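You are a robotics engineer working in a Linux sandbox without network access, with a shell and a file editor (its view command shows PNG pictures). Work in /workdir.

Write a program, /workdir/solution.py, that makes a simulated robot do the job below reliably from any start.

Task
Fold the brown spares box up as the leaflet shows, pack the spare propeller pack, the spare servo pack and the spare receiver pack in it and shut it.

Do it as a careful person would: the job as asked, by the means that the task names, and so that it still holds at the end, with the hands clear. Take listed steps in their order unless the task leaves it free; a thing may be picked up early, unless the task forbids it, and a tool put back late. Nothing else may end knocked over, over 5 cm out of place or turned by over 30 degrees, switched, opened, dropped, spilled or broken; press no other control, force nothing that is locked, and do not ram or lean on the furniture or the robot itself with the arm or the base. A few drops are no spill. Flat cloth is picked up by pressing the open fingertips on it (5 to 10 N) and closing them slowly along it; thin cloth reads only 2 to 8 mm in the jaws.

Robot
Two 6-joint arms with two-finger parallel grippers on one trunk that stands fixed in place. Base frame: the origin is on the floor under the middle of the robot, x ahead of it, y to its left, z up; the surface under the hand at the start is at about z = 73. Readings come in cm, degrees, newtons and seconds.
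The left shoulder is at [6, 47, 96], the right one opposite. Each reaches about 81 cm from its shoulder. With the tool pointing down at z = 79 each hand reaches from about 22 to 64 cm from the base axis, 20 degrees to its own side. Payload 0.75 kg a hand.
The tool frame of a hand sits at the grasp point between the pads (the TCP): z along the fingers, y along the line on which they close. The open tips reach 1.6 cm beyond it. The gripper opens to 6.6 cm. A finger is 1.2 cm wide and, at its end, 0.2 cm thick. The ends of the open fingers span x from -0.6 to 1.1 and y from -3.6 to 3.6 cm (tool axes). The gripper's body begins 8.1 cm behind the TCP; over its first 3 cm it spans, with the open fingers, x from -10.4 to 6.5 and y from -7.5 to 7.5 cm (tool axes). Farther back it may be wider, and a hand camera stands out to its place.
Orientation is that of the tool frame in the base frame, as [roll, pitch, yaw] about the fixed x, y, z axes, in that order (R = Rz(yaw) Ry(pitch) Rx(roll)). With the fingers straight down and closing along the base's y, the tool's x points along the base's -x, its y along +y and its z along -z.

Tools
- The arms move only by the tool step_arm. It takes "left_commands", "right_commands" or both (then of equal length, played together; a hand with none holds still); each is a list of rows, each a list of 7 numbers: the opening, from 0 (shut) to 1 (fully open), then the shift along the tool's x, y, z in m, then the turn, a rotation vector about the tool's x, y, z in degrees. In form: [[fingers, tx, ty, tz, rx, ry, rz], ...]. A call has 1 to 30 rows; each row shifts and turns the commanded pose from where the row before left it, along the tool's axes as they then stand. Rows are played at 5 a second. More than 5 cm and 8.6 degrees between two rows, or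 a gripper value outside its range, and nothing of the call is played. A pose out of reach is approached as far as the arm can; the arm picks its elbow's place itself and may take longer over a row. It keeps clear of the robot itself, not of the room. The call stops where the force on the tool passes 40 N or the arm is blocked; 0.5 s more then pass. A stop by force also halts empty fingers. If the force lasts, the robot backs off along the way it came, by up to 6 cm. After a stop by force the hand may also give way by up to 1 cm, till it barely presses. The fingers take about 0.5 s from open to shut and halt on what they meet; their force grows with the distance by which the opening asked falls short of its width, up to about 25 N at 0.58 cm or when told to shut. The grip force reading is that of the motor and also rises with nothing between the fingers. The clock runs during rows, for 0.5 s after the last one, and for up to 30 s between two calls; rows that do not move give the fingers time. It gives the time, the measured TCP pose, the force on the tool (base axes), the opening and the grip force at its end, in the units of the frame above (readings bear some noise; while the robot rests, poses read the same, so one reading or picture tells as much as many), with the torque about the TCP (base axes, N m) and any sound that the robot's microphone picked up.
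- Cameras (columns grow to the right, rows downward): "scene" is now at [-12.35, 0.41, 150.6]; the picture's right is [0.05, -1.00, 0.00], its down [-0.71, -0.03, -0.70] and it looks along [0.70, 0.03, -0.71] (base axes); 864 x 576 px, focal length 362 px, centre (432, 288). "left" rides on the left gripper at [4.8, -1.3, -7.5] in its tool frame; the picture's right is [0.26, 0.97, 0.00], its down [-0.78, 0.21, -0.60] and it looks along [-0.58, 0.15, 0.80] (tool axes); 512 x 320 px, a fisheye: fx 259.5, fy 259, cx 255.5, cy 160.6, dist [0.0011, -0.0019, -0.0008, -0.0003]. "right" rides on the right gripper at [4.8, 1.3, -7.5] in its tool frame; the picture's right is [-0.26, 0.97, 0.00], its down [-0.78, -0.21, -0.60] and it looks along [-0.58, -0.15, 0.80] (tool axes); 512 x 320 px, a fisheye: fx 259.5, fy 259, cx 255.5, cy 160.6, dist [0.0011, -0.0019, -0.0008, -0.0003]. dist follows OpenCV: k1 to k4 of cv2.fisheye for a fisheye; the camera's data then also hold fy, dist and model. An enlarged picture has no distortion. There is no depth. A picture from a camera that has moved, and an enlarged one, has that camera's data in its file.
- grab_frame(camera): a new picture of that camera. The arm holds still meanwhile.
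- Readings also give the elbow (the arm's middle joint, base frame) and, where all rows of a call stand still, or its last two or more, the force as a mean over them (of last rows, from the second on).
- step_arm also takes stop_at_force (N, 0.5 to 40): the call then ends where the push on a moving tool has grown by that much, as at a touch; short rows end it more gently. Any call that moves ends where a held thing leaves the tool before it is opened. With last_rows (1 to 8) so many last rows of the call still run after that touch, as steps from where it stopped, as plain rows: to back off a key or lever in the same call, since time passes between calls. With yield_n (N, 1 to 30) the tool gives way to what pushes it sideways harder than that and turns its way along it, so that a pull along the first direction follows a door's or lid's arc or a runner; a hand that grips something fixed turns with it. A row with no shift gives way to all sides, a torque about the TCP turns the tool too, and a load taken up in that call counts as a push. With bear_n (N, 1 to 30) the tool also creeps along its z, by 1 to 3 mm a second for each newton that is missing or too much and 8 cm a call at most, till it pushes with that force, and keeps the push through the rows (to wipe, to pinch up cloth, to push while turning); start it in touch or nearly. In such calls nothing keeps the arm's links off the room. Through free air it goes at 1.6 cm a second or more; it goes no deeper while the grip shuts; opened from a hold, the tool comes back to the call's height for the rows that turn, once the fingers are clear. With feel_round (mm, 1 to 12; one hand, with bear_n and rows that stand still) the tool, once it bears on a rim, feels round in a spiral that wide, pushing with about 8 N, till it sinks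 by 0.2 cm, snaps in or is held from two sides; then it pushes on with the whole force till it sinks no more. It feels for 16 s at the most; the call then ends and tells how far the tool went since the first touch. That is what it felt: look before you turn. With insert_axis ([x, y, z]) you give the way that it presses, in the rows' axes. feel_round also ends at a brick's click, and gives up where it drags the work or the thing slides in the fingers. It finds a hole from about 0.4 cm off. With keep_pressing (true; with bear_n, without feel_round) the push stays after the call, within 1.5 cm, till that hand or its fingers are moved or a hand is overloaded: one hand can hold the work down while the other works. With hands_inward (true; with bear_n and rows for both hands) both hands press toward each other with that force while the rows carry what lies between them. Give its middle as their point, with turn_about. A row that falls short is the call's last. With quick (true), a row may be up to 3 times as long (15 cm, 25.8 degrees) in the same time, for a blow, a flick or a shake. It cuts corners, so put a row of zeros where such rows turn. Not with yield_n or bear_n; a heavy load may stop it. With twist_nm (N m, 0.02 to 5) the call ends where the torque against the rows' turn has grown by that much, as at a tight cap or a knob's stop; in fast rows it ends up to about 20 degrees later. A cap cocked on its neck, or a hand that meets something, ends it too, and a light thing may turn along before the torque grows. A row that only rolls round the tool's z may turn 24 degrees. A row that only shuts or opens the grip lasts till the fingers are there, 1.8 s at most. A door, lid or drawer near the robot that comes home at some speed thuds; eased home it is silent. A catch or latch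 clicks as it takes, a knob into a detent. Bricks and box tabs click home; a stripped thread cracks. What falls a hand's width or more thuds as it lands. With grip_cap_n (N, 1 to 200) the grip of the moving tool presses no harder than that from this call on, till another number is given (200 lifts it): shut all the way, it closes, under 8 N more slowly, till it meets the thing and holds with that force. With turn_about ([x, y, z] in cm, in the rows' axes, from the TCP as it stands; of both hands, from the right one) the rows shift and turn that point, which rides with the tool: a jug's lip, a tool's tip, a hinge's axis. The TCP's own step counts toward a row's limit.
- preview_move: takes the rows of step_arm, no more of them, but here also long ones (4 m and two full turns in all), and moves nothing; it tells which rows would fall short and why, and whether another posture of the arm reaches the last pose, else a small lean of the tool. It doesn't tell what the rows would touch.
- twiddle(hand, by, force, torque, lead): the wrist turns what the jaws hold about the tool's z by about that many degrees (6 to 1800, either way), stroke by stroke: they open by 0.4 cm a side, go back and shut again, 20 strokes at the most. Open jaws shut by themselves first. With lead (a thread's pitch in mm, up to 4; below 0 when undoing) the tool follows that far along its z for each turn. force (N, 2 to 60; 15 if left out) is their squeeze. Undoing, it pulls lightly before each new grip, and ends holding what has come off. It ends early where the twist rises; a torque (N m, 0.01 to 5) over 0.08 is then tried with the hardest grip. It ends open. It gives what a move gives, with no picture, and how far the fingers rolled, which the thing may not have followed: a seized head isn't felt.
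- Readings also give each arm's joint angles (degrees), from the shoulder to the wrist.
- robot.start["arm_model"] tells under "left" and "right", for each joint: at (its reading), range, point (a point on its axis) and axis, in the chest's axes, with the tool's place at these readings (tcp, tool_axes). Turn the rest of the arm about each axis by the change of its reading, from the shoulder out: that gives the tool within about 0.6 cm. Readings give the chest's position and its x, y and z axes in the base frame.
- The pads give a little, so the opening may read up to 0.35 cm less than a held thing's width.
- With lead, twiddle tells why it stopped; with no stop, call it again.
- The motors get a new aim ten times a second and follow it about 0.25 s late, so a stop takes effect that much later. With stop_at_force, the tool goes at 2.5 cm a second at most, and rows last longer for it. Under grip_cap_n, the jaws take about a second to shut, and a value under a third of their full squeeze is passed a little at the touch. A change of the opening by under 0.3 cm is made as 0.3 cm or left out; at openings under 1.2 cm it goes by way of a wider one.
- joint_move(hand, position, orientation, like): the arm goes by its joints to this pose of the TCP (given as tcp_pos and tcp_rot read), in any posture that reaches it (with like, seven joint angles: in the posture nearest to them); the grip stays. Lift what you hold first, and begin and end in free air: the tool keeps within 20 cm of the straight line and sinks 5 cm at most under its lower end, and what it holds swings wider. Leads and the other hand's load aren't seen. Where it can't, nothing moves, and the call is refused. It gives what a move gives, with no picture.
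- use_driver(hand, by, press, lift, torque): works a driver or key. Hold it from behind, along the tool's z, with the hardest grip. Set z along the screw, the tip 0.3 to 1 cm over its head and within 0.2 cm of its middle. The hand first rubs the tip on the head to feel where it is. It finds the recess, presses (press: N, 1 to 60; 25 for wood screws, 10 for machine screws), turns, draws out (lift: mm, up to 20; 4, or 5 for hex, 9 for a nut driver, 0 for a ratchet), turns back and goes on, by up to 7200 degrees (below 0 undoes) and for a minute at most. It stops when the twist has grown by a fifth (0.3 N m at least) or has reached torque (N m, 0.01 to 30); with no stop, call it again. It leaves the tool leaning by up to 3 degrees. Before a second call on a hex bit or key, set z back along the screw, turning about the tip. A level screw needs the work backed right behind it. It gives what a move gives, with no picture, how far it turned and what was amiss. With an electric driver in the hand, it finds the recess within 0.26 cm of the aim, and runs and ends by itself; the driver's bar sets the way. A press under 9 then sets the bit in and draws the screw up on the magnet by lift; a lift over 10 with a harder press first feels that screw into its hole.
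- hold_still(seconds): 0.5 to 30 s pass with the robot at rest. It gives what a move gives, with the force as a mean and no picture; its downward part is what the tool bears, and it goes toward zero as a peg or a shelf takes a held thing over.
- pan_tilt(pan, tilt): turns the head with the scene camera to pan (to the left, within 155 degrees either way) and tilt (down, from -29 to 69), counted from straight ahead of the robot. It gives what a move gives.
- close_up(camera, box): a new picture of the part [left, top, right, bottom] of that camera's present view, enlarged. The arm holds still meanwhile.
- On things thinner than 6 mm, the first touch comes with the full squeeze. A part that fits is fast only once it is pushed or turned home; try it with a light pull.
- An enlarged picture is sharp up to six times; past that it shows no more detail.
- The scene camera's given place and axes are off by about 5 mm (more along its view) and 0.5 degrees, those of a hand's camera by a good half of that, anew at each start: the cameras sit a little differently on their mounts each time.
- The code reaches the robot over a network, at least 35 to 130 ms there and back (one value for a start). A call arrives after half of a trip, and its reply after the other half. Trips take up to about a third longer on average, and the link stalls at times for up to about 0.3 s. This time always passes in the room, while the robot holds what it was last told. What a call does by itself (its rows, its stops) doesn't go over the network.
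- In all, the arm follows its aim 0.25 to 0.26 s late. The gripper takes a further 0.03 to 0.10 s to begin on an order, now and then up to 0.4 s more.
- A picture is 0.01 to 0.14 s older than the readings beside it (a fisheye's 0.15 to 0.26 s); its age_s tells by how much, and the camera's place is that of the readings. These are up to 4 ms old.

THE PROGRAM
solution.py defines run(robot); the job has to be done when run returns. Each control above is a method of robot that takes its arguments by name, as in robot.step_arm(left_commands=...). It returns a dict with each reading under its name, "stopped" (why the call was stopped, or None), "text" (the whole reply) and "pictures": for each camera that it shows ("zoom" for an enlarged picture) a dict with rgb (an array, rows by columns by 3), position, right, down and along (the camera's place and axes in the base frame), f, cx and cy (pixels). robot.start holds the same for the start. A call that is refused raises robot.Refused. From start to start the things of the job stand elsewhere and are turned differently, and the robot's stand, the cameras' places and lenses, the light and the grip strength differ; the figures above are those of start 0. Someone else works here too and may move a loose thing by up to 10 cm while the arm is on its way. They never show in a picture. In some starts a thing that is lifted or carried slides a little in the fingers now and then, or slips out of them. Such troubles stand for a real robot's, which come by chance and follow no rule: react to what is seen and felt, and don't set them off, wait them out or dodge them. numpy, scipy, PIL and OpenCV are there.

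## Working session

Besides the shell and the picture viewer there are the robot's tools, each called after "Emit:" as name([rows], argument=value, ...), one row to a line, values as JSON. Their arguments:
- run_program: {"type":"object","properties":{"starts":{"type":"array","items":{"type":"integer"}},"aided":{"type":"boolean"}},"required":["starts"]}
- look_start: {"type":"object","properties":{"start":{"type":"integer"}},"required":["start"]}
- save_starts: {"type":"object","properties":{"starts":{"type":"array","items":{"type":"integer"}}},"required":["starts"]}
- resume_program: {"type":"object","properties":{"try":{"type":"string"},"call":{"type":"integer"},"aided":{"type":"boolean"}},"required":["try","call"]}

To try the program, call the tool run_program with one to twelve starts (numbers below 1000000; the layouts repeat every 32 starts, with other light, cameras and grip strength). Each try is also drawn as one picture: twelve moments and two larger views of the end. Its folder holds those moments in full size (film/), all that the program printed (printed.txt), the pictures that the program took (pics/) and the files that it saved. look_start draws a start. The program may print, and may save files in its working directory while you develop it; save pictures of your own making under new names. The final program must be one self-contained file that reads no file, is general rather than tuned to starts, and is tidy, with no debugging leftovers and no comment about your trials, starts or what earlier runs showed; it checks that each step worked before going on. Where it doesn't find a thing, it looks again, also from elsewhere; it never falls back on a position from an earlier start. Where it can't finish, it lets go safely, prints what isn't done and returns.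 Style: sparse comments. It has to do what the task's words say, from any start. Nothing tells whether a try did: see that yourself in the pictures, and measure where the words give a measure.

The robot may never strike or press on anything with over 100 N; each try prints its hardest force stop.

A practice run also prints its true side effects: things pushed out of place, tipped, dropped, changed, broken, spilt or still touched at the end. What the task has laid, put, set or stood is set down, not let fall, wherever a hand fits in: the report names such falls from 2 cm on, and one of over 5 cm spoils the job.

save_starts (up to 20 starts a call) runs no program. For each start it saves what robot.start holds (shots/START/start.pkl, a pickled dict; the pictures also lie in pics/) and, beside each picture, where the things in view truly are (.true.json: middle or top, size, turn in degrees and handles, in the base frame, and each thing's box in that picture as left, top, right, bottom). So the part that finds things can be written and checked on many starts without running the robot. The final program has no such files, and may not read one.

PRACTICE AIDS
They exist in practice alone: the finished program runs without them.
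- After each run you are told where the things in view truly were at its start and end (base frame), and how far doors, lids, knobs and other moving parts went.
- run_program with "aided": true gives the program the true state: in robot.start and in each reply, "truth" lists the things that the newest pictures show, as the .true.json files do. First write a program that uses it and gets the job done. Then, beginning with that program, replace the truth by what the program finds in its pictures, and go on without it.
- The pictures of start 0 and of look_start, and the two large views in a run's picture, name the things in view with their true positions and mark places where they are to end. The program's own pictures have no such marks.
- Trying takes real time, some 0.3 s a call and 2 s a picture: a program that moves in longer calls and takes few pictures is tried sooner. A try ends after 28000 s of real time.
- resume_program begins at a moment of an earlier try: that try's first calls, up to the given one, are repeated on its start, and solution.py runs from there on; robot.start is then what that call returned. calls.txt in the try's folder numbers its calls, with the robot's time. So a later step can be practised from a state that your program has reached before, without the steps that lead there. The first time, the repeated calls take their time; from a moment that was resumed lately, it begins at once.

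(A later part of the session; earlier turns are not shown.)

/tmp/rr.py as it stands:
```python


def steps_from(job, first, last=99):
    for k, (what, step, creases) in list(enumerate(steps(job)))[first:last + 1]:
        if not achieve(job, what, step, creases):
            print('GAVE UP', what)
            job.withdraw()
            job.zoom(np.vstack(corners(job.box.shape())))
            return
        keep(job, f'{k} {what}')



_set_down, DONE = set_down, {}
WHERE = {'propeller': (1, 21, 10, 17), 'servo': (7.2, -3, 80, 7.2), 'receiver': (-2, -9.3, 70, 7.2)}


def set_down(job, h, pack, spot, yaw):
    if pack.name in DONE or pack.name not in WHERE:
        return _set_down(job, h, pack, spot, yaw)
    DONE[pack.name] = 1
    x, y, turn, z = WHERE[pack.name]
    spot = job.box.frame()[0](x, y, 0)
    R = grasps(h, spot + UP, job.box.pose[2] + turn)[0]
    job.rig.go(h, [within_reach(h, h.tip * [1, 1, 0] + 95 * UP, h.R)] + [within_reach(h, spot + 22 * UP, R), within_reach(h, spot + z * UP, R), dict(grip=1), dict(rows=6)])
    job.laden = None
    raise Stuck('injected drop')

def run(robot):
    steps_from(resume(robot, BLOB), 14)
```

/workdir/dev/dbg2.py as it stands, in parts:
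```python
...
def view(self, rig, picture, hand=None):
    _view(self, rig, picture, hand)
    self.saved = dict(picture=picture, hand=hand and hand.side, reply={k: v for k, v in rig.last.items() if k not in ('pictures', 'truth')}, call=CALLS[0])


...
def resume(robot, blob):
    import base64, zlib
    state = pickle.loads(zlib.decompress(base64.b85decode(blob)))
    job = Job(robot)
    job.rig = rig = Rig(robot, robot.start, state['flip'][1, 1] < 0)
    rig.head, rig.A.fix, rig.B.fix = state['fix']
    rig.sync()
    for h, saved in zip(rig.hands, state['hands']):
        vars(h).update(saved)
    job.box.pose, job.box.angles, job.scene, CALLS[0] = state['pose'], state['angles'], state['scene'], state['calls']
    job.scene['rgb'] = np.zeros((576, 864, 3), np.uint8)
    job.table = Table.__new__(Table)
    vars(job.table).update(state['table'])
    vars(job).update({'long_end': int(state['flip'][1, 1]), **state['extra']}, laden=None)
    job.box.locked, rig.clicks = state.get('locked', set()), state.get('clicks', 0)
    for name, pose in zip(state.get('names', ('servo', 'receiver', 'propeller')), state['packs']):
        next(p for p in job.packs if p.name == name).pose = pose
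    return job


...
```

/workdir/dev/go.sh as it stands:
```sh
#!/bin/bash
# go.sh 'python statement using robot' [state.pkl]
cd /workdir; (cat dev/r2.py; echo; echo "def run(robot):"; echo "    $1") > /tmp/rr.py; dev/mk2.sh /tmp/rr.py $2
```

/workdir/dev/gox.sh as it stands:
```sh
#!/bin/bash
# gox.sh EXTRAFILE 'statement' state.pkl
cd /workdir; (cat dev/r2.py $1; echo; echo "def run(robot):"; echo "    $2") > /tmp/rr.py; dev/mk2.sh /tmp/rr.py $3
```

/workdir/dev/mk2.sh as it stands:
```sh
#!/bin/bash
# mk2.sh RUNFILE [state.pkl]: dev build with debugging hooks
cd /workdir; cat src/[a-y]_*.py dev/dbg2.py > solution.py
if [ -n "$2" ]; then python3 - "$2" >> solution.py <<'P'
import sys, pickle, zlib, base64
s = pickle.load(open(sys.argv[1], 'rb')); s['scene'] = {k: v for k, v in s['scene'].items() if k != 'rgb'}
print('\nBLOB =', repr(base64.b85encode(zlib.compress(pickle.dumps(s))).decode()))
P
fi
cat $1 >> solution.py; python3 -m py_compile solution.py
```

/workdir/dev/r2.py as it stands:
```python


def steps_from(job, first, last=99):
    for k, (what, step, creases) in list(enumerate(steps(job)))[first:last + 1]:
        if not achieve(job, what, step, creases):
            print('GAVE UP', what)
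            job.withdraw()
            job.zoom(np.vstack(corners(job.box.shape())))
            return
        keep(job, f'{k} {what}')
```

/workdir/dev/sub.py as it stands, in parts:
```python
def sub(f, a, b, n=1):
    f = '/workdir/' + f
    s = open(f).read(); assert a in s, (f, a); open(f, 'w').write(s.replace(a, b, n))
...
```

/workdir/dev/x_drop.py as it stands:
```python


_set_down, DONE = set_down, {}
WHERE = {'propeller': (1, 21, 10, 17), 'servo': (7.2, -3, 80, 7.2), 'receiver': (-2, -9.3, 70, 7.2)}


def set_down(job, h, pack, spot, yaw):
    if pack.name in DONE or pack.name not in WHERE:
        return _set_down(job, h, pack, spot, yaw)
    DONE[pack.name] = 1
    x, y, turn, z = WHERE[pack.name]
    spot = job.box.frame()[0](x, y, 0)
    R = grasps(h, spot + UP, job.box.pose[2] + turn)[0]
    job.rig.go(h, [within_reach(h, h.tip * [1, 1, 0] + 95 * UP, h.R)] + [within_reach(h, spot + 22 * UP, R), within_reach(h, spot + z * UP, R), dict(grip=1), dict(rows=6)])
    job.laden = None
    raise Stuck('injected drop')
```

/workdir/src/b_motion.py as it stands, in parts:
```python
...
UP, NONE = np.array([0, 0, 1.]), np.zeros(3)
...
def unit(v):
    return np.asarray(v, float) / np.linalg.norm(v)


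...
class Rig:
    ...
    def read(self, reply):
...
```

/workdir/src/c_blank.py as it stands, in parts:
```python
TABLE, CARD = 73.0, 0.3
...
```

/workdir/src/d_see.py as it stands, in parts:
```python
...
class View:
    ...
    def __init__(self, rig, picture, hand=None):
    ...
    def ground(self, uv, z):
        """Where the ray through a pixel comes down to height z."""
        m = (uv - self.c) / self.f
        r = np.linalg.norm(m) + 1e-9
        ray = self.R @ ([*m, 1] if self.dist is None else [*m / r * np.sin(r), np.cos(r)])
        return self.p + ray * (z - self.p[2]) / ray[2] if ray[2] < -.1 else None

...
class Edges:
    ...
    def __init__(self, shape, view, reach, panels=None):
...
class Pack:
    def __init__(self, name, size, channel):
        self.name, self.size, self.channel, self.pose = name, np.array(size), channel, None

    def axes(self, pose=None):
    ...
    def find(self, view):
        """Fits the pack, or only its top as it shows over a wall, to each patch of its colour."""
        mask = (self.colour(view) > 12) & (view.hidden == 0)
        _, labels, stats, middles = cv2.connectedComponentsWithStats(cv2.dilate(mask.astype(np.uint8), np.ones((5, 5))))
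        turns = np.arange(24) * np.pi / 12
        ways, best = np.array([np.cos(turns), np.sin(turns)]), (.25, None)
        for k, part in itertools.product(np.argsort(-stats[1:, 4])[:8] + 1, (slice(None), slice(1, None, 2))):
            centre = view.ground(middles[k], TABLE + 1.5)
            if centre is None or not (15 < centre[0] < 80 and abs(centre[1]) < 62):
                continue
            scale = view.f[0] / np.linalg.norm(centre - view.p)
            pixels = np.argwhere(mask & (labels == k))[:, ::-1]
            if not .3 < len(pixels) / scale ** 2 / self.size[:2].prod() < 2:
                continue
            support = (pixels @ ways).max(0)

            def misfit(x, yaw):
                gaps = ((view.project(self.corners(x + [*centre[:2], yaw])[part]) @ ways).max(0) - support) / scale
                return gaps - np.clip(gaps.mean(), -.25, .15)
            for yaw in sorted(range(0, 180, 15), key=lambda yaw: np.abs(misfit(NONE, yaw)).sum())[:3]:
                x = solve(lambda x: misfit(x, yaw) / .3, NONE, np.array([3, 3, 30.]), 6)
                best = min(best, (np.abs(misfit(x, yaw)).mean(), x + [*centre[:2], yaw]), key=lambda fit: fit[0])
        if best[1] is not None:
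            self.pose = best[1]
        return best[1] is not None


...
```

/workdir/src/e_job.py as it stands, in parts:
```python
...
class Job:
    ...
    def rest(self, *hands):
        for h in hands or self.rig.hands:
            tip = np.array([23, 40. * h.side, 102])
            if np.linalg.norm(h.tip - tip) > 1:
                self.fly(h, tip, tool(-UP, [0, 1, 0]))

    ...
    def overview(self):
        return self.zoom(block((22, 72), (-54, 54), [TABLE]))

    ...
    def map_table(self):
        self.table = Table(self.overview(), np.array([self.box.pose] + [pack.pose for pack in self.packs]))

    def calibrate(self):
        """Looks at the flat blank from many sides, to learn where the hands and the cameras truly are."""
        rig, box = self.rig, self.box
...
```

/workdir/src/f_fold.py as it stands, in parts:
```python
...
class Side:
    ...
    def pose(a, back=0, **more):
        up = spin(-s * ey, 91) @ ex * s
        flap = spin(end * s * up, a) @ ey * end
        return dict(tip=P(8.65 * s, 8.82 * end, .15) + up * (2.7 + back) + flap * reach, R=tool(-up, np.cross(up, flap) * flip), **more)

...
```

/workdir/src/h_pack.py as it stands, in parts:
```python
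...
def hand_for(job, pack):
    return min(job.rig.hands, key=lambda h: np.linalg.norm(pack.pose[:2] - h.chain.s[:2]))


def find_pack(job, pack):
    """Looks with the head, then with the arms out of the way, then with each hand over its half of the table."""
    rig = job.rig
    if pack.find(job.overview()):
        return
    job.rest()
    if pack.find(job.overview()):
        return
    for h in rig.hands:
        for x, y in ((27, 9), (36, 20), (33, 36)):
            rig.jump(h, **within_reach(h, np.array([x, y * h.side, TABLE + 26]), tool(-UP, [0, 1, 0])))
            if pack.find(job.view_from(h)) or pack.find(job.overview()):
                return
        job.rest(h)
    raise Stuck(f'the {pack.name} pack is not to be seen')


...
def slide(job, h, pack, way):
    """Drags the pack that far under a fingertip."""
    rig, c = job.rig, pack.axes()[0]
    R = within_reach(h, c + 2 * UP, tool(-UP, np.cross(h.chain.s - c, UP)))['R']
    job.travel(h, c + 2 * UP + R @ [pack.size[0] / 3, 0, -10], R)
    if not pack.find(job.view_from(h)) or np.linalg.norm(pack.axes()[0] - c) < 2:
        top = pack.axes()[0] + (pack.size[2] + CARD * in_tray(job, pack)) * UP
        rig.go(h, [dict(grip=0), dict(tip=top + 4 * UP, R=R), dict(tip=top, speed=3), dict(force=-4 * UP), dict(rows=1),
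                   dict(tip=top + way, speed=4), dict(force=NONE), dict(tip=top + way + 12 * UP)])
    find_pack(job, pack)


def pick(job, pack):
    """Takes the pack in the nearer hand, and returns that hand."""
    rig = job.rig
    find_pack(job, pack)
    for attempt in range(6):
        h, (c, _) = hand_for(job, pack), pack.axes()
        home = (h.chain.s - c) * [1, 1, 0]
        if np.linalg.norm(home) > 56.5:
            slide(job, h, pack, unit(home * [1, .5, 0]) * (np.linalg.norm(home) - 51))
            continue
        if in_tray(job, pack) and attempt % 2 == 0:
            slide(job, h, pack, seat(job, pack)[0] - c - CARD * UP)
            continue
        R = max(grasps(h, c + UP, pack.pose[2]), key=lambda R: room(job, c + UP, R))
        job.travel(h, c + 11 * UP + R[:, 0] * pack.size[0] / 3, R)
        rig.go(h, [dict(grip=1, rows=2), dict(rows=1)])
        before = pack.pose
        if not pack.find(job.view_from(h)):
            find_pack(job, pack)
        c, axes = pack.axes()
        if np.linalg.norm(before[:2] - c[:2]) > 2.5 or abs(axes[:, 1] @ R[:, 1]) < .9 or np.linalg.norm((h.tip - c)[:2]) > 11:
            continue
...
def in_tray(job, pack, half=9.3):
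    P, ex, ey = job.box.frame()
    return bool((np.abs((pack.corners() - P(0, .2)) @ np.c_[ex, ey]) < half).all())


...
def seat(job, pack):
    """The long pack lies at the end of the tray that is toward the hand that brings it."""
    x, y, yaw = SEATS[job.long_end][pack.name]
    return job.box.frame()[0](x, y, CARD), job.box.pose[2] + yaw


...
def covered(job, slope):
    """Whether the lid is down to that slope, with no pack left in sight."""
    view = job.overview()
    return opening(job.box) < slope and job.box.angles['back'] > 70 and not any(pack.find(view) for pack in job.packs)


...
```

View /tmp/m.png

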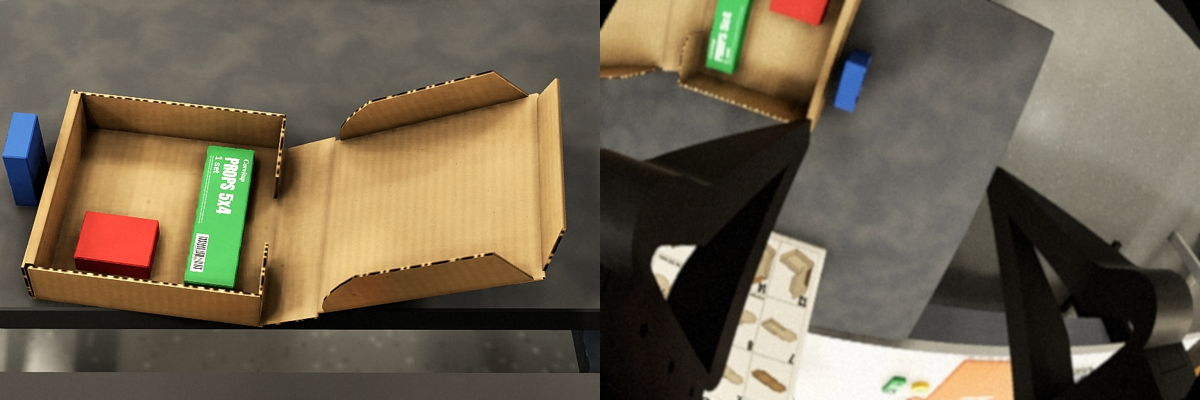

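```bash
cd /workdir && python3 - <<'P'
exec(open('/workdir/dev/sub.py').read())
sub('src/d_see.py', """    def __init__(self, name, size, channel):
        self.name, self.size, self.channel, self.pose = name, np.array(size), channel, None
""", """    def __init__(self, name, size, channel, limits=(-62, 62)):
        self.name, self.size, self.channel, self.limits, self.pose = name, np.array(size), channel, limits, None
""")
sub('src/d_see.py', """            centre = view.ground(middles[k], TABLE + 1.5)
            if centre is None or not (15 < centre[0] < 80 and abs(centre[1]) < 62):
""", """            centre = view.ground(middles[k], TABLE + .75 * self.size[2])
            if centre is None or not (15 < centre[0] < 80 and self.limits[0] < centre[1] < self.limits[1]):
""")
sub('src/d_see.py', "/ scale ** 2 / self.size[:2].prod() < 2:", "/ scale ** 2 / np.sort(self.size)[1:].prod() < 2:")
sub('src/e_job.py', """[pack.pose for pack in self.packs]))
""", """[pack.pose for pack in self.packs]))
        for pack in self.packs:
            pack.limits = self.table.right - 2, self.table.left + 2
""")
sub('src/h_pack.py', """    job.rest()
    if pack.find(job.overview()):
        return
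    for h in rig.hands:
""", """    job.rest()
    if pack.find(job.overview()) or lay_over(job, pack):
        return
    for h in rig.hands:
""")
sub('src/h_pack.py', """dict(tip=top + way + 12 * UP)])
    find_pack(job, pack)
""", '''dict(tip=top + way + 12 * UP)])


def lay_over(job, pack):
    """Tips over a pack that has come to stand on its side or end, and tells whether it now lies."""
    for order in ([0, 2, 1], [1, 2, 0]):
        standing = Pack(pack.name, pack.size[order], pack.channel, pack.limits)
        if job.table and standing.find(job.overview()) and not in_tray(job, standing):
            c, axes = standing.axes()
            slide(job, hand_for(job, standing), standing, 5 * axes[:, 1] * np.sign((c[:2] - job.box.pose[:2]) @ axes[:2, 1]))
            job.rest()
            return pack.find(job.overview())
    return False
''')
sub('src/h_pack.py', """        if np.linalg.norm(home) > 56.5:
            slide(job, h, pack, unit(home * [1, .5, 0]) * (np.linalg.norm(home) - 51))
            continue
        if in_tray(job, pack) and attempt % 2 == 0:
            slide(job, h, pack, seat(job, pack)[0] - c - CARD * UP)
            continue
""", """        far = np.linalg.norm(home) - 51
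        if far > 5.5 or (in_tray(job, pack) and attempt % 2 == 0):
            slide(job, h, pack, far * unit(home * [1, .5, 0]) if far > 5.5 else seat(job, pack)[0] - c - CARD * UP)
            find_pack(job, pack)
            continue
""")
sub('src/h_pack.py', "not any(pack.find(view) for pack in job.packs)", "not any(pack.find(view) and in_tray(job, pack) for pack in job.packs)")
sub('src/h_pack.py', "with no pack left in sight", "with no pack in sight under it")
sub('dev/dbg2.py', "    job.box.locked, rig.clicks =", "    for p in job.packs:\n        p.limits = job.table.right - 2, job.table.left + 2\n    job.box.locked, rig.clicks =")
P
ls runs/096_start52/state*; sed -i "s/^WHERE = .*/WHERE = {'receiver': (-2, -9.3, 70, 7.2)}/" dev/x_drop.py;  dev/gox.sh dev/x_drop.py 'steps_from(resume(robot, BLOB), 16)' runs/096_start52/state_501.pkl
```

```text
runs/096_start52/state_455.pkl
runs/096_start52/state_501.pkl
```

Emit:
resume_program(try="096_start52", call=501, aided=true)

```text
start 52: the program ran to its end; ended at 1002 s after 91 calls; force stops 0; side effects: spare servo pack was let fall 5 cm into its place; picture: runs/097_start52/film.png
truly, at the start (base frame, cm): brown spares box middle [44.9, 5.1, 73.1], turned 166.0 degrees; spare propeller pack middle [50.8, -37.9, 73.9], turned -56.0 degrees; brown spares box inside top [44.9, 4.9, 73.3], turned 166.0 degrees; spare servo pack middle [36.5, 27.6, 74.0], turned 153.0 degrees; spare receiver pack middle [64.6, 22.2, 74.0], turned 151.0 degrees; brown spares box right front ear middle [37.1, 19.1, 73.1], turned to -0.0 degrees (shut 90.0, open 0.0); brown spares box front wall middle [47.7, 16.2, 73.1], turned to -0.0 degrees (shut 90.0, open 0.0); brown spares box wall top middle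 [48.4, 18.9, 73.1], turned to -0.0 degrees (shut 90.0, open 0.0); brown spares box inner wall middle [49.0, 21.4, 73.1], turned to 0.0 degrees (shut 90.0, open 0.0); brown spares box right side middle [34.2, 7.7, 73.1], turned to 0.0 degrees (shut 90.0, open 0.0); brown spares box left front ear middle [58.4, 13.8, 73.1], turned to -0.0 degrees (shut 90.0, open 0.0); brown spares box right lid wing middle [29.7, -14.7, 73.1], turned to 0.0 degrees (shut 90.0, open 0.0); brown spares box left side middle [55.6, 2.4, 73.1], turned to 0.0 degrees (shut 90.0, open 0.0); brown spares box lid middle [39.5, -16.8, 73.1], turned to 0.0 degrees (shut 90.0, open 0.0); brown spares box right back ear middle [31.5, -3.4, 73.1], turned to 0.0 degrees (shut 90.0, open 0.0); brown spares box back wall middle [42.2, -6.1, 73.1], turned to -0.0 degrees (shut 90.0, open 0.0)
truly, at the end (base frame, cm): brown spares box middle [36.5, 4.9, 73.1], turned 172.0 degrees; brown spares box inside top [36.5, 4.7, 73.3], turned 172.0 degrees; brown spares box right front ear middle [32.0, 14.4, 75.5], turned to 89.6 degrees (shut 90.0, open 0.0); brown spares box wall top middle [37.7, 13.7, 77.9], turned to 86.9 degrees (shut 90.0, open 0.0); brown spares box front wall middle [37.8, 14.0, 75.5], turned to 89.4 degrees (shut 90.0, open 0.0); brown spares box inner wall middle [37.7, 13.3, 75.6], turned to 92.2 degrees (shut 90.0, open 0.0); brown spares box lid flap middle [37.6, 12.9, 75.3], turned to 85.1 degrees (shut 90.0, open 0.0); brown spares box right side middle [28.0, 6.1, 75.5], turned to 90.0 degrees (shut 90.0, open 0.0); brown spares box right lid wing middle [28.4, 5.5, 75.7], turned to 91.1 degrees (shut 90.0, open 0.0)
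truly, parts that move: brown spares box right front ear turns from 90 (shut) to 0 (open) degrees: -0 at the start, -0 to 89.6 on the way, 89.6 at the end; brown spares box front wall turns from 90 (shut) to 0 (open) degrees: -0 at the start, -0 to 89.9 on the way, 89.4 at the end; brown spares box wall top turns from 90 (shut) to 0 (open) degrees: -0 at the start, -0 to 87.9 on the way, 86.9 at the end; brown spares box inner wall turns from 90 (shut) to 0 (open) degrees: 0 at the start, 0 to 92.7 on the way, 92.2 at the end; brown spares box right side turns from 90 (shut) to 0 (open) degrees: 0 at the start, 0 to 90.1 on the way, 90 at the end; brown spares box left front ear turns from 90 (shut) to 0 (open) degrees: -0 at the start, -0 to 89.6 on the way, 89.6 at the end; brown spares box right lid wing turns from 90 (shut) to 0 (open) degrees: 0 at the start, 0 to 92.1 on the way, 91.1 at the end; brown spares box left side turns from 90 (shut) to 0 (open) degrees: 0 at the start, 0 to 90.4 on the way, 90.3 at the end
522 pack the receiver pack: injected drop
```

```bash
cd /workdir && cut -c1-130 runs/097_start52/log.txt | grep -v tuck | awk 'NR>5'; python3 dev/final.py
```

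```text
 527 find receiver head True true 40.0,20.4,-93 z74.0 tilt180 e[0.4 -0 -0.3]
 528 find receiver head True true 40.0,20.4,-93 z74.0 tilt180 e[0.4 -0 -1.1]
 532 find receiver hand True true 40.0,20.4,-93 z74.0 tilt180 e[0.3 -0.1 0.2]
 536 grip receiver 4.29 [-0.1 0.4 3.1] 0.10 [0.1 -0.4 -0.4 180] 
 539 look 36.4,4.4,172 e[0.1 0 -0.2] q0.93 bw=31
 542 over 0.10 [-0 -0.2 -0.4 180] 
 544 set 4.29 [0.6 0.4 6] [-0.1 0.2 0] 
 549 find receiver head True true 39.8,7.0,-98 z74.3 tilt180 e[-0.1 -0 -3.3]
== 16 pack the receiver pack @549
 551 find propeller head True true 35.8,-0.2,172 z74.2 tilt0 e[0.2 0 0.3]
 552 find servo head True true 33.2,8.2,84 z74.3 tilt180 e[0.5 0.1 0.6]
 553 find receiver head True true 39.8,7.0,-98 z74.3 tilt180 e[-0.1 -0 -3.2]
 564 look 36.5,4.4,172 e[0.1 0 -0.2] q0.85 bw=90 lid=67 flap=52
 564 opening 22.09 [-2.9 -6 2.2] 
 566 A on [-9.3 10.2] [-1.5 -0.8 0.7] [-3.1 3.3 2.9] flap=60
  >>580 stopped in row 3 (left hand): the held thing left the tool; the commanded pose is now the measured one
 585 look 36.6,4.9,172 e[0.1 0.1 -0.8] q0.94 bw=89 lid=84 flap=93(-17)
 587 down [0.2 -1.1 2] 4.37 lid=94 flap=85
 591 look 36.7,5.0,172 e[0.2 0.1 0.2] q0.95 bw=88 lid=95(-4) flap=85(-10)
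 592 find propeller head False true 36.0,0.3,172 z74.2 tilt0 e[0 0 0]
 592 find servo head False true 33.4,8.7,84 z74.3 tilt180 e[0 0 0]
 592 find receiver head False true 40.0,7.5,-98 z74.3 tilt180 e[0 0 0]
== 17 shut the lid @592
undefined {'functools', 'itertools', 'cv2', 'Rot', 'contextlib', 'np', 're'}
unused attrs set()
unused def run
unused globals set()
1731 lines
```

```bash
cd /workdir && dev/go.sh 'job = resume(robot, BLOB); job.withdraw(); steps_from(job, 16, 16)' runs/096_start52/state_501.pkl
```

```text
(no output)
```

Emit:
resume_program(try="096_start52", call=522, aided=true)

```text
start 52: the program ran to its end; ended at 978 s after 50 calls; force stops 0; side effects: spare servo pack was let fall 5 cm into its place; picture: runs/098_start52/film.png
truly, at the start (base frame, cm): brown spares box middle [44.9, 5.1, 73.1], turned 166.0 degrees; spare propeller pack middle [50.8, -37.9, 73.9], turned -56.0 degrees; brown spares box inside top [44.9, 4.9, 73.3], turned 166.0 degrees; spare servo pack middle [36.5, 27.6, 74.0], turned 153.0 degrees; spare receiver pack middle [64.6, 22.2, 74.0], turned 151.0 degrees; brown spares box right front ear middle [37.1, 19.1, 73.1], turned to -0.0 degrees (shut 90.0, open 0.0); brown spares box front wall middle [47.7, 16.2, 73.1], turned to -0.0 degrees (shut 90.0, open 0.0); brown spares box wall top middle [48.4, 18.9, 73.1], turned to -0.0 degrees (shut 90.0, open 0.0); brown spares box inner wall middle [49.0, 21.4, 73.1], turned to 0.0 degrees (shut 90.0, open 0.0); brown spares box right side middle [34.2, 7.7, 73.1], turned to 0.0 degrees (shut 90.0, open 0.0); brown spares box left front ear middle [58.4, 13.8, 73.1], turned to -0.0 degrees (shut 90.0, open 0.0); brown spares box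 right lid wing middle [29.7, -14.7, 73.1], turned to 0.0 degrees (shut 90.0, open 0.0); brown spares box left side middle [55.6, 2.4, 73.1], turned to 0.0 degrees (shut 90.0, open 0.0); brown spares box lid middle [39.5, -16.8, 73.1], turned to 0.0 degrees (shut 90.0, open 0.0); brown spares box right back ear middle [31.5, -3.4, 73.1], turned to 0.0 degrees (shut 90.0, open 0.0); brown spares box back wall middle [42.2, -6.1, 73.1], turned to -0.0 degrees (shut 90.0, open 0.0)
truly, at the end (base frame, cm): brown spares box middle [36.2, 2.4, 73.1], turned 170.0 degrees; spare propeller pack middle [35.4, -2.1, 74.2], turned 170.0 degrees; brown spares box inside top [36.2, 2.2, 73.3], turned 170.0 degrees; spare servo pack middle [33.2, 6.3, 74.3], turned 81.0 degrees; spare receiver pack middle [39.8, 5.0, 74.3], turned -101.0 degrees; brown spares box lid flap middle [31.2, -25.1, 86.8], turned to 52.4 degrees (shut 90.0, open 0.0); brown spares box right lid wing middle [24.6, -15.6, 82.0], turned to 91.1 degrees (shut 90.0, open 0.0); brown spares box lid middle [32.5, -17.8, 80.3], turned to -0.0 degrees (shut 90.0, open 0.0); brown spares box left lid wing middle [40.6, -18.5, 82.0], turned to 92.1 degrees (shut 90.0, open 0.0); brown spares box right front ear middle [32.2, 12.1, 75.5], turned to 89.6 degrees (shut 90.0, open 0.0); brown spares box wall top middle [37.8, 11.1, 77.9], turned to 86.4 degrees (shut 90.0, open 0.0); brown spares box front wall middle [37.9, 11.4, 75.5], turned to 89.4 degrees (shut 90.0, open 0.0); brown spares box inner wall middle [37.8, 10.7, 75.6], turned to 92.7 degrees (shut 90.0, open 0.0); brown spares box back wall middle [34.2, -8.6, 74.4], turned to 32.3 degrees (shut 90.0, open 0.0)
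truly, parts that move: brown spares box right front ear turns from 90 (shut) to 0 (open) degrees: -0 at the start, -0 to 89.6 on the way, 89.6 at the end; brown spares box front wall turns from 90 (shut) to 0 (open) degrees: -0 at the start, -0 to 89.4 on the way, 89.4 at the end; brown spares box wall top turns from 90 (shut) to 0 (open) degrees: -0 at the start, -0 to 86.9 on the way, 86.4 at the end; brown spares box inner wall turns from 90 (shut) to 0 (open) degrees: 0 at the start, 0 to 92.7 on the way, 92.7 at the end; brown spares box right side turns from 90 (shut) to 0 (open) degrees: 0 at the start, 0 to 90 on the way, 90 at the end; brown spares box left front ear turns from 90 (shut) to 0 (open) degrees: -0 at the start, -0 to -0 on the way, -0 at the end; brown spares box right lid wing turns from 90 (shut) to 0 (open) degrees: 0 at the start, 0 to 91.1 on the way, 91.1 at the end; brown spares box left side turns from 90 (shut) to 0 (open) degrees: 0 at the start, 0 to 90.3 on the way, 90.3 at the end
```

```bash
cd /workdir && cut -c1-130 runs/098_start52/log.txt | head -30
```

```text
 506 find receiver head True true 39.2,12.9,62 z79.0 tilt4 e[4.1 1 2.3]
 507 find receiver head True true 39.2,12.9,62 z79.0 tilt4 e[4.1 1 2.3]
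 511 find receiver hand False true 39.2,12.9,62 z79.0 tilt4 e[0 0 0]
 512 find receiver head True true 39.2,12.9,62 z79.0 tilt4 e[3.1 0.7 1.9]
 516 grip receiver 3.43 [-1.9 1.9 2.1] -3.20 [2 0.4 -3.2 81] 
 518 find receiver head False true 41.1,12.8,-101 z76.5 tilt90 e[0 0 0]
 521 find receiver head False true 41.1,12.8,-101 z76.5 tilt90 e[0 0 0]
 522 find receiver head False true 41.1,12.8,-101 z76.5 tilt90 e[0 0 0]
 523 find receiver head True true 41.1,12.8,-101 z76.5 tilt90 e[0.4 0.1 90]
 526 find receiver hand True true 41.1,12.8,-101 z76.5 tilt90 e[0.2 0 -89]
 530 find receiver head True true 41.9,17.3,-100 z74.0 tilt180 e[0.3 0.1 0.1]
 534 find receiver hand True true 41.9,17.3,-100 z74.0 tilt180 e[0.2 -0.2 -0]
 538 grip receiver 4.29 [-0.6 0.2 3.6] -0.00 [-0.1 0.3 -0.5 180] 
 541 look 36.3,2.4,169 e[0.1 -0 -0.8] q0.92 rs=90 ls=90 fw=89 top=86(+2) iw=93(-2) rbe=91 lbe=90 bw=32 rw=91 lw=92 flap=52(+3)
 544 over 0.10 [-0.1 0.3 -0.5 180] 
 546 set 4.29 [0.4 -1.5 7] [-0.1 0.1 -0.1] 
 551 find receiver head True true 39.8,5.0,-101 z74.3 tilt180 e[-0 -0 -2.8]
== 16 pack the receiver pack @551
```

```bash
cd /workdir && python3 dev/final.py && python3 -m py_compile solution.py && cp solution.py bak/sol_099.py
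```

```text
undefined {'contextlib', 're', 'cv2', 'itertools', 'np', 'Rot', 'functools'}
unused attrs set()
unused def run
unused globals set()
1731 lines
```

Emit:
run_program(starts=[99,128,102,146,177,116,150,184,123,111,208,220])

```text
start 99: the program ran to its end; ended at 896 s after 492 calls; force stops 0; side effects: none; picture: runs/099_start99/film.png
truly, at the start (base frame, cm): brown spares box middle [45.8, -3.4, 73.1], turned 170.0 degrees; spare propeller pack middle [37.9, -44.9, 73.9], turned -85.0 degrees; brown spares box inside top [45.8, -3.6, 73.3], turned 170.0 degrees; spare servo pack middle [35.3, 30.6, 74.0], turned -88.0 degrees; spare receiver pack middle [63.0, 29.0, 74.0], turned -71.0 degrees; brown spares box right front ear middle [37.1, 10.1, 73.1], turned to -0.0 degrees (shut 90.0, open 0.0); brown spares box inner wall middle [48.9, 13.2, 73.1], turned to 0.0 degrees (shut 90.0, open 0.0); brown spares box wall top middle [48.4, 10.6, 73.1], turned to -0.0 degrees (shut 90.0, open 0.0); brown spares box front wall middle [47.9, 8.0, 73.1], turned to -0.0 degrees (shut 90.0, open 0.0); brown spares box right lid wing middle [31.9, -24.1, 73.1], turned to 0.0 degrees (shut 90.0, open 0.0); brown spares box right back ear middle [33.0, -12.7, 73.1], turned to 0.0 degrees (shut 90.0, open 0.0); brown spares box lid middle [41.8, -25.6, 73.1], turned to 0.0 degrees (shut 90.0, open 0.0); brown spares box back wall middle [43.8, -14.7, 73.1], turned to -0.0 degrees (shut 90.0, open 0.0); brown spares box right side middle [35.0, -1.4, 73.1], turned to 0.0 degrees (shut 90.0, open 0.0); brown spares box left front ear middle [58.8, 6.2, 73.1], turned to -0.0 degrees (shut 90.0, open 0.0); brown spares box left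 lid wing middle [51.6, -27.7, 73.1], turned to 0.0 degrees (shut 90.0, open 0.0)
truly, at the end (base frame, cm): brown spares box middle [37.1, 3.7, 73.1], turned 172.0 degrees; brown spares box inside top [37.1, 3.6, 73.3], turned 172.0 degrees; brown spares box wall top middle [38.3, 12.5, 77.9], turned to 84.5 degrees (shut 90.0, open 0.0); brown spares box front wall middle [38.3, 12.8, 75.5], turned to 89.4 degrees (shut 90.0, open 0.0); brown spares box inner wall middle [38.3, 12.1, 75.6], turned to 94.6 degrees (shut 90.0, open 0.0); brown spares box lid flap middle [38.2, 11.7, 75.4], turned to 85.4 degrees (shut 90.0, open 0.0)
truly, parts that move: brown spares box right front ear turns from 90 (shut) to 0 (open) degrees: -0 at the start, -30.8 to 159.8 on the way, 89.6 at the end; brown spares box inner wall turns from 90 (shut) to 0 (open) degrees: 0 at the start, 0 to 111.2 on the way, 94.6 at the end; brown spares box wall top turns from 90 (shut) to 0 (open) degrees: -0 at the start, -0 to 89.2 on the way, 84.5 at the end; brown spares box front wall turns from 90 (shut) to 0 (open) degrees: -0 at the start, -0 to 90.6 on the way, 89.4 at the end; brown spares box right lid wing turns from 90 (shut) to 0 (open) degrees: 0 at the start, 0 to 154.9 on the way, 92.6 at the end; brown spares box right back ear turns from 90 (shut) to 0 (open) degrees: 0 at the start, -30.8 to 158.6 on the way, 89.4 at the end; brown spares box lid turns from 90 (shut) to 0 (open) degrees: 0 at the start, -7.1 to 94.3 on the way, 94.3 at the end; brown spares box back wall turns from 90 (shut) to 0 (open) degrees: -0 at the start, -0.1 to 90.6 on the way, 87.4 at the end
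The box is folded, packed and shut.

start 128: the program ran to its end; ended at 997 s after 517 calls; force stops 0; side effects: none; picture: runs/099_start128/film.png
truly, at the start (base frame, cm): brown spares box middle [49.1, 5.0, 73.1], turned 174.0 degrees; spare propeller pack middle [37.2, -32.2, 73.9], turned 152.0 degrees; brown spares box inside top [49.1, 4.8, 73.3], turned 174.0 degrees; spare servo pack middle [36.1, 38.9, 74.0], turned -114.0 degrees; spare receiver pack middle [63.4, 33.6, 74.0], turned 33.0 degrees; brown spares box right front ear middle [39.4, 17.8, 73.1], turned to -0.0 degrees (shut 90.0, open 0.0); brown spares box inner wall middle [50.8, 21.8, 73.1], turned to 0.0 degrees (shut 90.0, open 0.0); brown spares box wall top middle [50.6, 19.2, 73.1], turned to -0.0 degrees (shut 90.0, open 0.0); brown spares box front wall middle [50.3, 16.5, 73.1], turned to -0.0 degrees (shut 90.0, open 0.0); brown spares box right side middle [38.1, 6.2, 73.1], turned to 0.0 degrees (shut 90.0, open 0.0); brown spares box right back ear middle [37.0, -5.3, 73.1], turned to 0.0 degrees (shut 90.0, open 0.0); brown spares box left front ear middle [61.3, 15.5, 73.1], turned to -0.0 degrees (shut 90.0, open 0.0); brown spares box right lid wing middle [36.7, -16.7, 73.1], turned to 0.0 degrees (shut 90.0, open 0.0); brown spares box back wall middle [47.9, -6.5, 73.1], turned to -0.0 degrees (shut 90.0, open 0.0); brown spares box lid middle [46.8, -17.4, 73.1], turned to 0.0 degrees (shut 90.0, open 0.0); brown spares box left side middle [60.0, 3.9, 73.1], turned to 0.0 degrees (shut 90.0, open 0.0)
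truly, at the end (base frame, cm): brown spares box middle [37.5, 4.0, 73.1], turned 172.0 degrees; brown spares box inside top [37.4, 3.9, 73.3], turned 172.0 degrees; brown spares box right front ear middle [32.9, 13.6, 75.5], turned to 89.6 degrees (shut 90.0, open 0.0); brown spares box wall top middle [38.6, 12.8, 77.9], turned to 86.2 degrees (shut 90.0, open 0.0); brown spares box front wall middle [38.7, 13.1, 75.5], turned to 89.4 degrees (shut 90.0, open 0.0); brown spares box inner wall middle [38.6, 12.4, 75.6], turned to 92.9 degrees (shut 90.0, open 0.0); brown spares box lid flap middle [38.5, 12.0, 75.5], turned to 85.8 degrees (shut 90.0, open 0.0)
truly, parts that move: brown spares box right front ear turns from 90 (shut) to 0 (open) degrees: -0 at the start, -60.5 to 159.5 on the way, 89.6 at the end; brown spares box inner wall turns from 90 (shut) to 0 (open) degrees: 0 at the start, 0 to 109 on the way, 92.9 at the end; brown spares box wall top turns from 90 (shut) to 0 (open) degrees: -0 at the start, -0 to 94.6 on the way, 86.2 at the end; brown spares box front wall turns from 90 (shut) to 0 (open) degrees: -0 at the start, -0 to 90.6 on the way, 89.4 at the end; brown spares box right side turns from 90 (shut) to 0 (open) degrees: 0 at the start, 0 to 155.7 on the way, 89.7 at the end; brown spares box right back ear turns from 90 (shut) to 0 (open) degrees: 0 at the start, -60.5 to 159.4 on the way, 89.4 at the end; brown spares box left front ear turns from 90 (shut) to 0 (open) degrees: -0 at the start, -37.8 to 159.5 on the way, 89.6 at the end; brown spares box right lid wing turns from 90 (shut) to 0 (open) degrees: 0 at the start, -0.1 to 155.5 on the way, 92.9 at the end
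The box is folded, packed and shut.

start 102: the program ran to its end; ended at 913 s after 500 calls; force stops 0; side effects: none; picture: runs/099_start102/film.png
truly, at the start (base frame, cm): brown spares box middle [43.1, 7.1, 73.1], turned 164.0 degrees; spare propeller pack middle [47.2, -44.8, 73.9], turned -28.0 degrees; brown spares box inside top [43.1, 6.9, 73.3], turned 164.0 degrees; spare servo pack middle [66.7, 30.4, 74.0], turned 92.0 degrees; spare receiver pack middle [45.6, 32.5, 74.0], turned 8.0 degrees; brown spares box right front ear middle [35.8, 21.4, 73.1], turned to -0.0 degrees (shut 90.0, open 0.0); brown spares box inner wall middle [47.7, 23.3, 73.1], turned to 0.0 degrees (shut 90.0, open 0.0); brown spares box wall top middle [47.0, 20.8, 73.1], turned to -0.0 degrees (shut 90.0, open 0.0); brown spares box front wall middle [46.3, 18.2, 73.1], turned to -0.0 degrees (shut 90.0, open 0.0); brown spares box right lid wing middle [27.3, -12.2, 73.1], turned to 0.0 degrees (shut 90.0, open 0.0); brown spares box right back ear middle [29.4, -0.9, 73.1], turned to 0.0 degrees (shut 90.0, open 0.0); brown spares box right side middle [32.5, 10.1, 73.1], turned to 0.0 degrees (shut 90.0, open 0.0); brown spares box lid middle [37.0, -14.6, 73.1], turned to 0.0 degrees (shut 90.0, open 0.0); brown spares box back wall middle [40.0, -4.0, 73.1], turned to -0.0 degrees (shut 90.0, open 0.0); brown spares box left front ear middle [56.9, 15.4, 73.1], turned to -0.0 degrees (shut 90.0, open 0.0); brown spares box lid flap middle [34.1, -24.7, 73.1], turned to 0.0 degrees (shut 90.0, open 0.0)
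truly, at the end (base frame, cm): brown spares box middle [37.4, 3.5, 73.1], turned 172.0 degrees; brown spares box inside top [37.4, 3.3, 73.3], turned 172.0 degrees; brown spares box wall top middle [38.7, 12.2, 77.9], turned to 83.7 degrees (shut 90.0, open 0.0); brown spares box front wall middle [38.7, 12.6, 75.5], turned to 89.4 degrees (shut 90.0, open 0.0); brown spares box inner wall middle [38.6, 11.9, 75.6], turned to 95.4 degrees (shut 90.0, open 0.0); brown spares box lid flap middle [38.5, 11.4, 75.3], turned to 85.0 degrees (shut 90.0, open 0.0)
truly, parts that move: brown spares box right front ear turns from 90 (shut) to 0 (open) degrees: -0 at the start, -38.6 to 159.8 on the way, 89.6 at the end; brown spares box inner wall turns from 90 (shut) to 0 (open) degrees: 0 at the start, -0.2 to 110.7 on the way, 95.4 at the end; brown spares box wall top turns from 90 (shut) to 0 (open) degrees: -0 at the start, -0 to 93.2 on the way, 83.7 at the end; brown spares box front wall turns from 90 (shut) to 0 (open) degrees: -0 at the start, -0 to 90.6 on the way, 89.4 at the end; brown spares box right lid wing turns from 90 (shut) to 0 (open) degrees: 0 at the start, -0.2 to 154.1 on the way, 92.3 at the end; brown spares box right back ear turns from 90 (shut) to 0 (open) degrees: 0 at the start, -38.5 to 158.6 on the way, 89.5 at the end; brown spares box right side turns from 90 (shut) to 0 (open) degrees: 0 at the start, 0 to 149.8 on the way, 90.6 at the end; brown spares box lid turns from 90 (shut) to 0 (open) degrees: 0 at the start, -6.7 to 94.7 on the way, 94.7 at the end
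The box is folded, packed and shut.

start 146: the program ran to its end; ended at 916 s after 493 calls; force stops 0; side effects: none; picture: runs/099_start146/film.png
truly, at the start (base frame, cm): brown spares box middle [43.0, 0.4, 73.1], turned 148.0 degrees; spare propeller pack middle [47.9, -39.8, 73.9], turned 47.0 degrees; brown spares box inside top [42.9, 0.3, 73.3], turned 148.0 degrees; spare servo pack middle [36.1, 31.6, 74.0], turned -169.0 degrees; spare receiver pack middle [61.5, 33.8, 74.0], turned 5.0 degrees; brown spares box right front ear middle [39.8, 16.2, 73.1], turned to -0.0 degrees (shut 90.0, open 0.0); brown spares box right side middle [33.6, 6.2, 73.1], turned to 0.0 degrees (shut 90.0, open 0.0); brown spares box front wall middle [49.1, 10.2, 73.1], turned to -0.0 degrees (shut 90.0, open 0.0); brown spares box wall top middle [50.5, 12.5, 73.1], turned to -0.0 degrees (shut 90.0, open 0.0); brown spares box inner wall middle [51.9, 14.7, 73.1], turned to 0.0 degrees (shut 90.0, open 0.0); brown spares box lid middle [31.1, -18.7, 73.1], turned to 0.0 degrees (shut 90.0, open 0.0); brown spares box back wall middle [36.9, -9.4, 73.1], turned to -0.0 degrees (shut 90.0, open 0.0); brown spares box right lid wing middle [22.4, -13.7, 73.1], turned to 0.0 degrees (shut 90.0, open 0.0); brown spares box right back ear middle [27.6, -3.6, 73.1], turned to 0.0 degrees (shut 90.0, open 0.0); brown spares box left lid wing middle [39.5, -24.3, 73.1], turned to 0.0 degrees (shut 90.0, open 0.0); brown spares box left back ear middle [46.3, -15.1, 73.1], turned to 0.0 degrees (shut 90.0, open 0.0)
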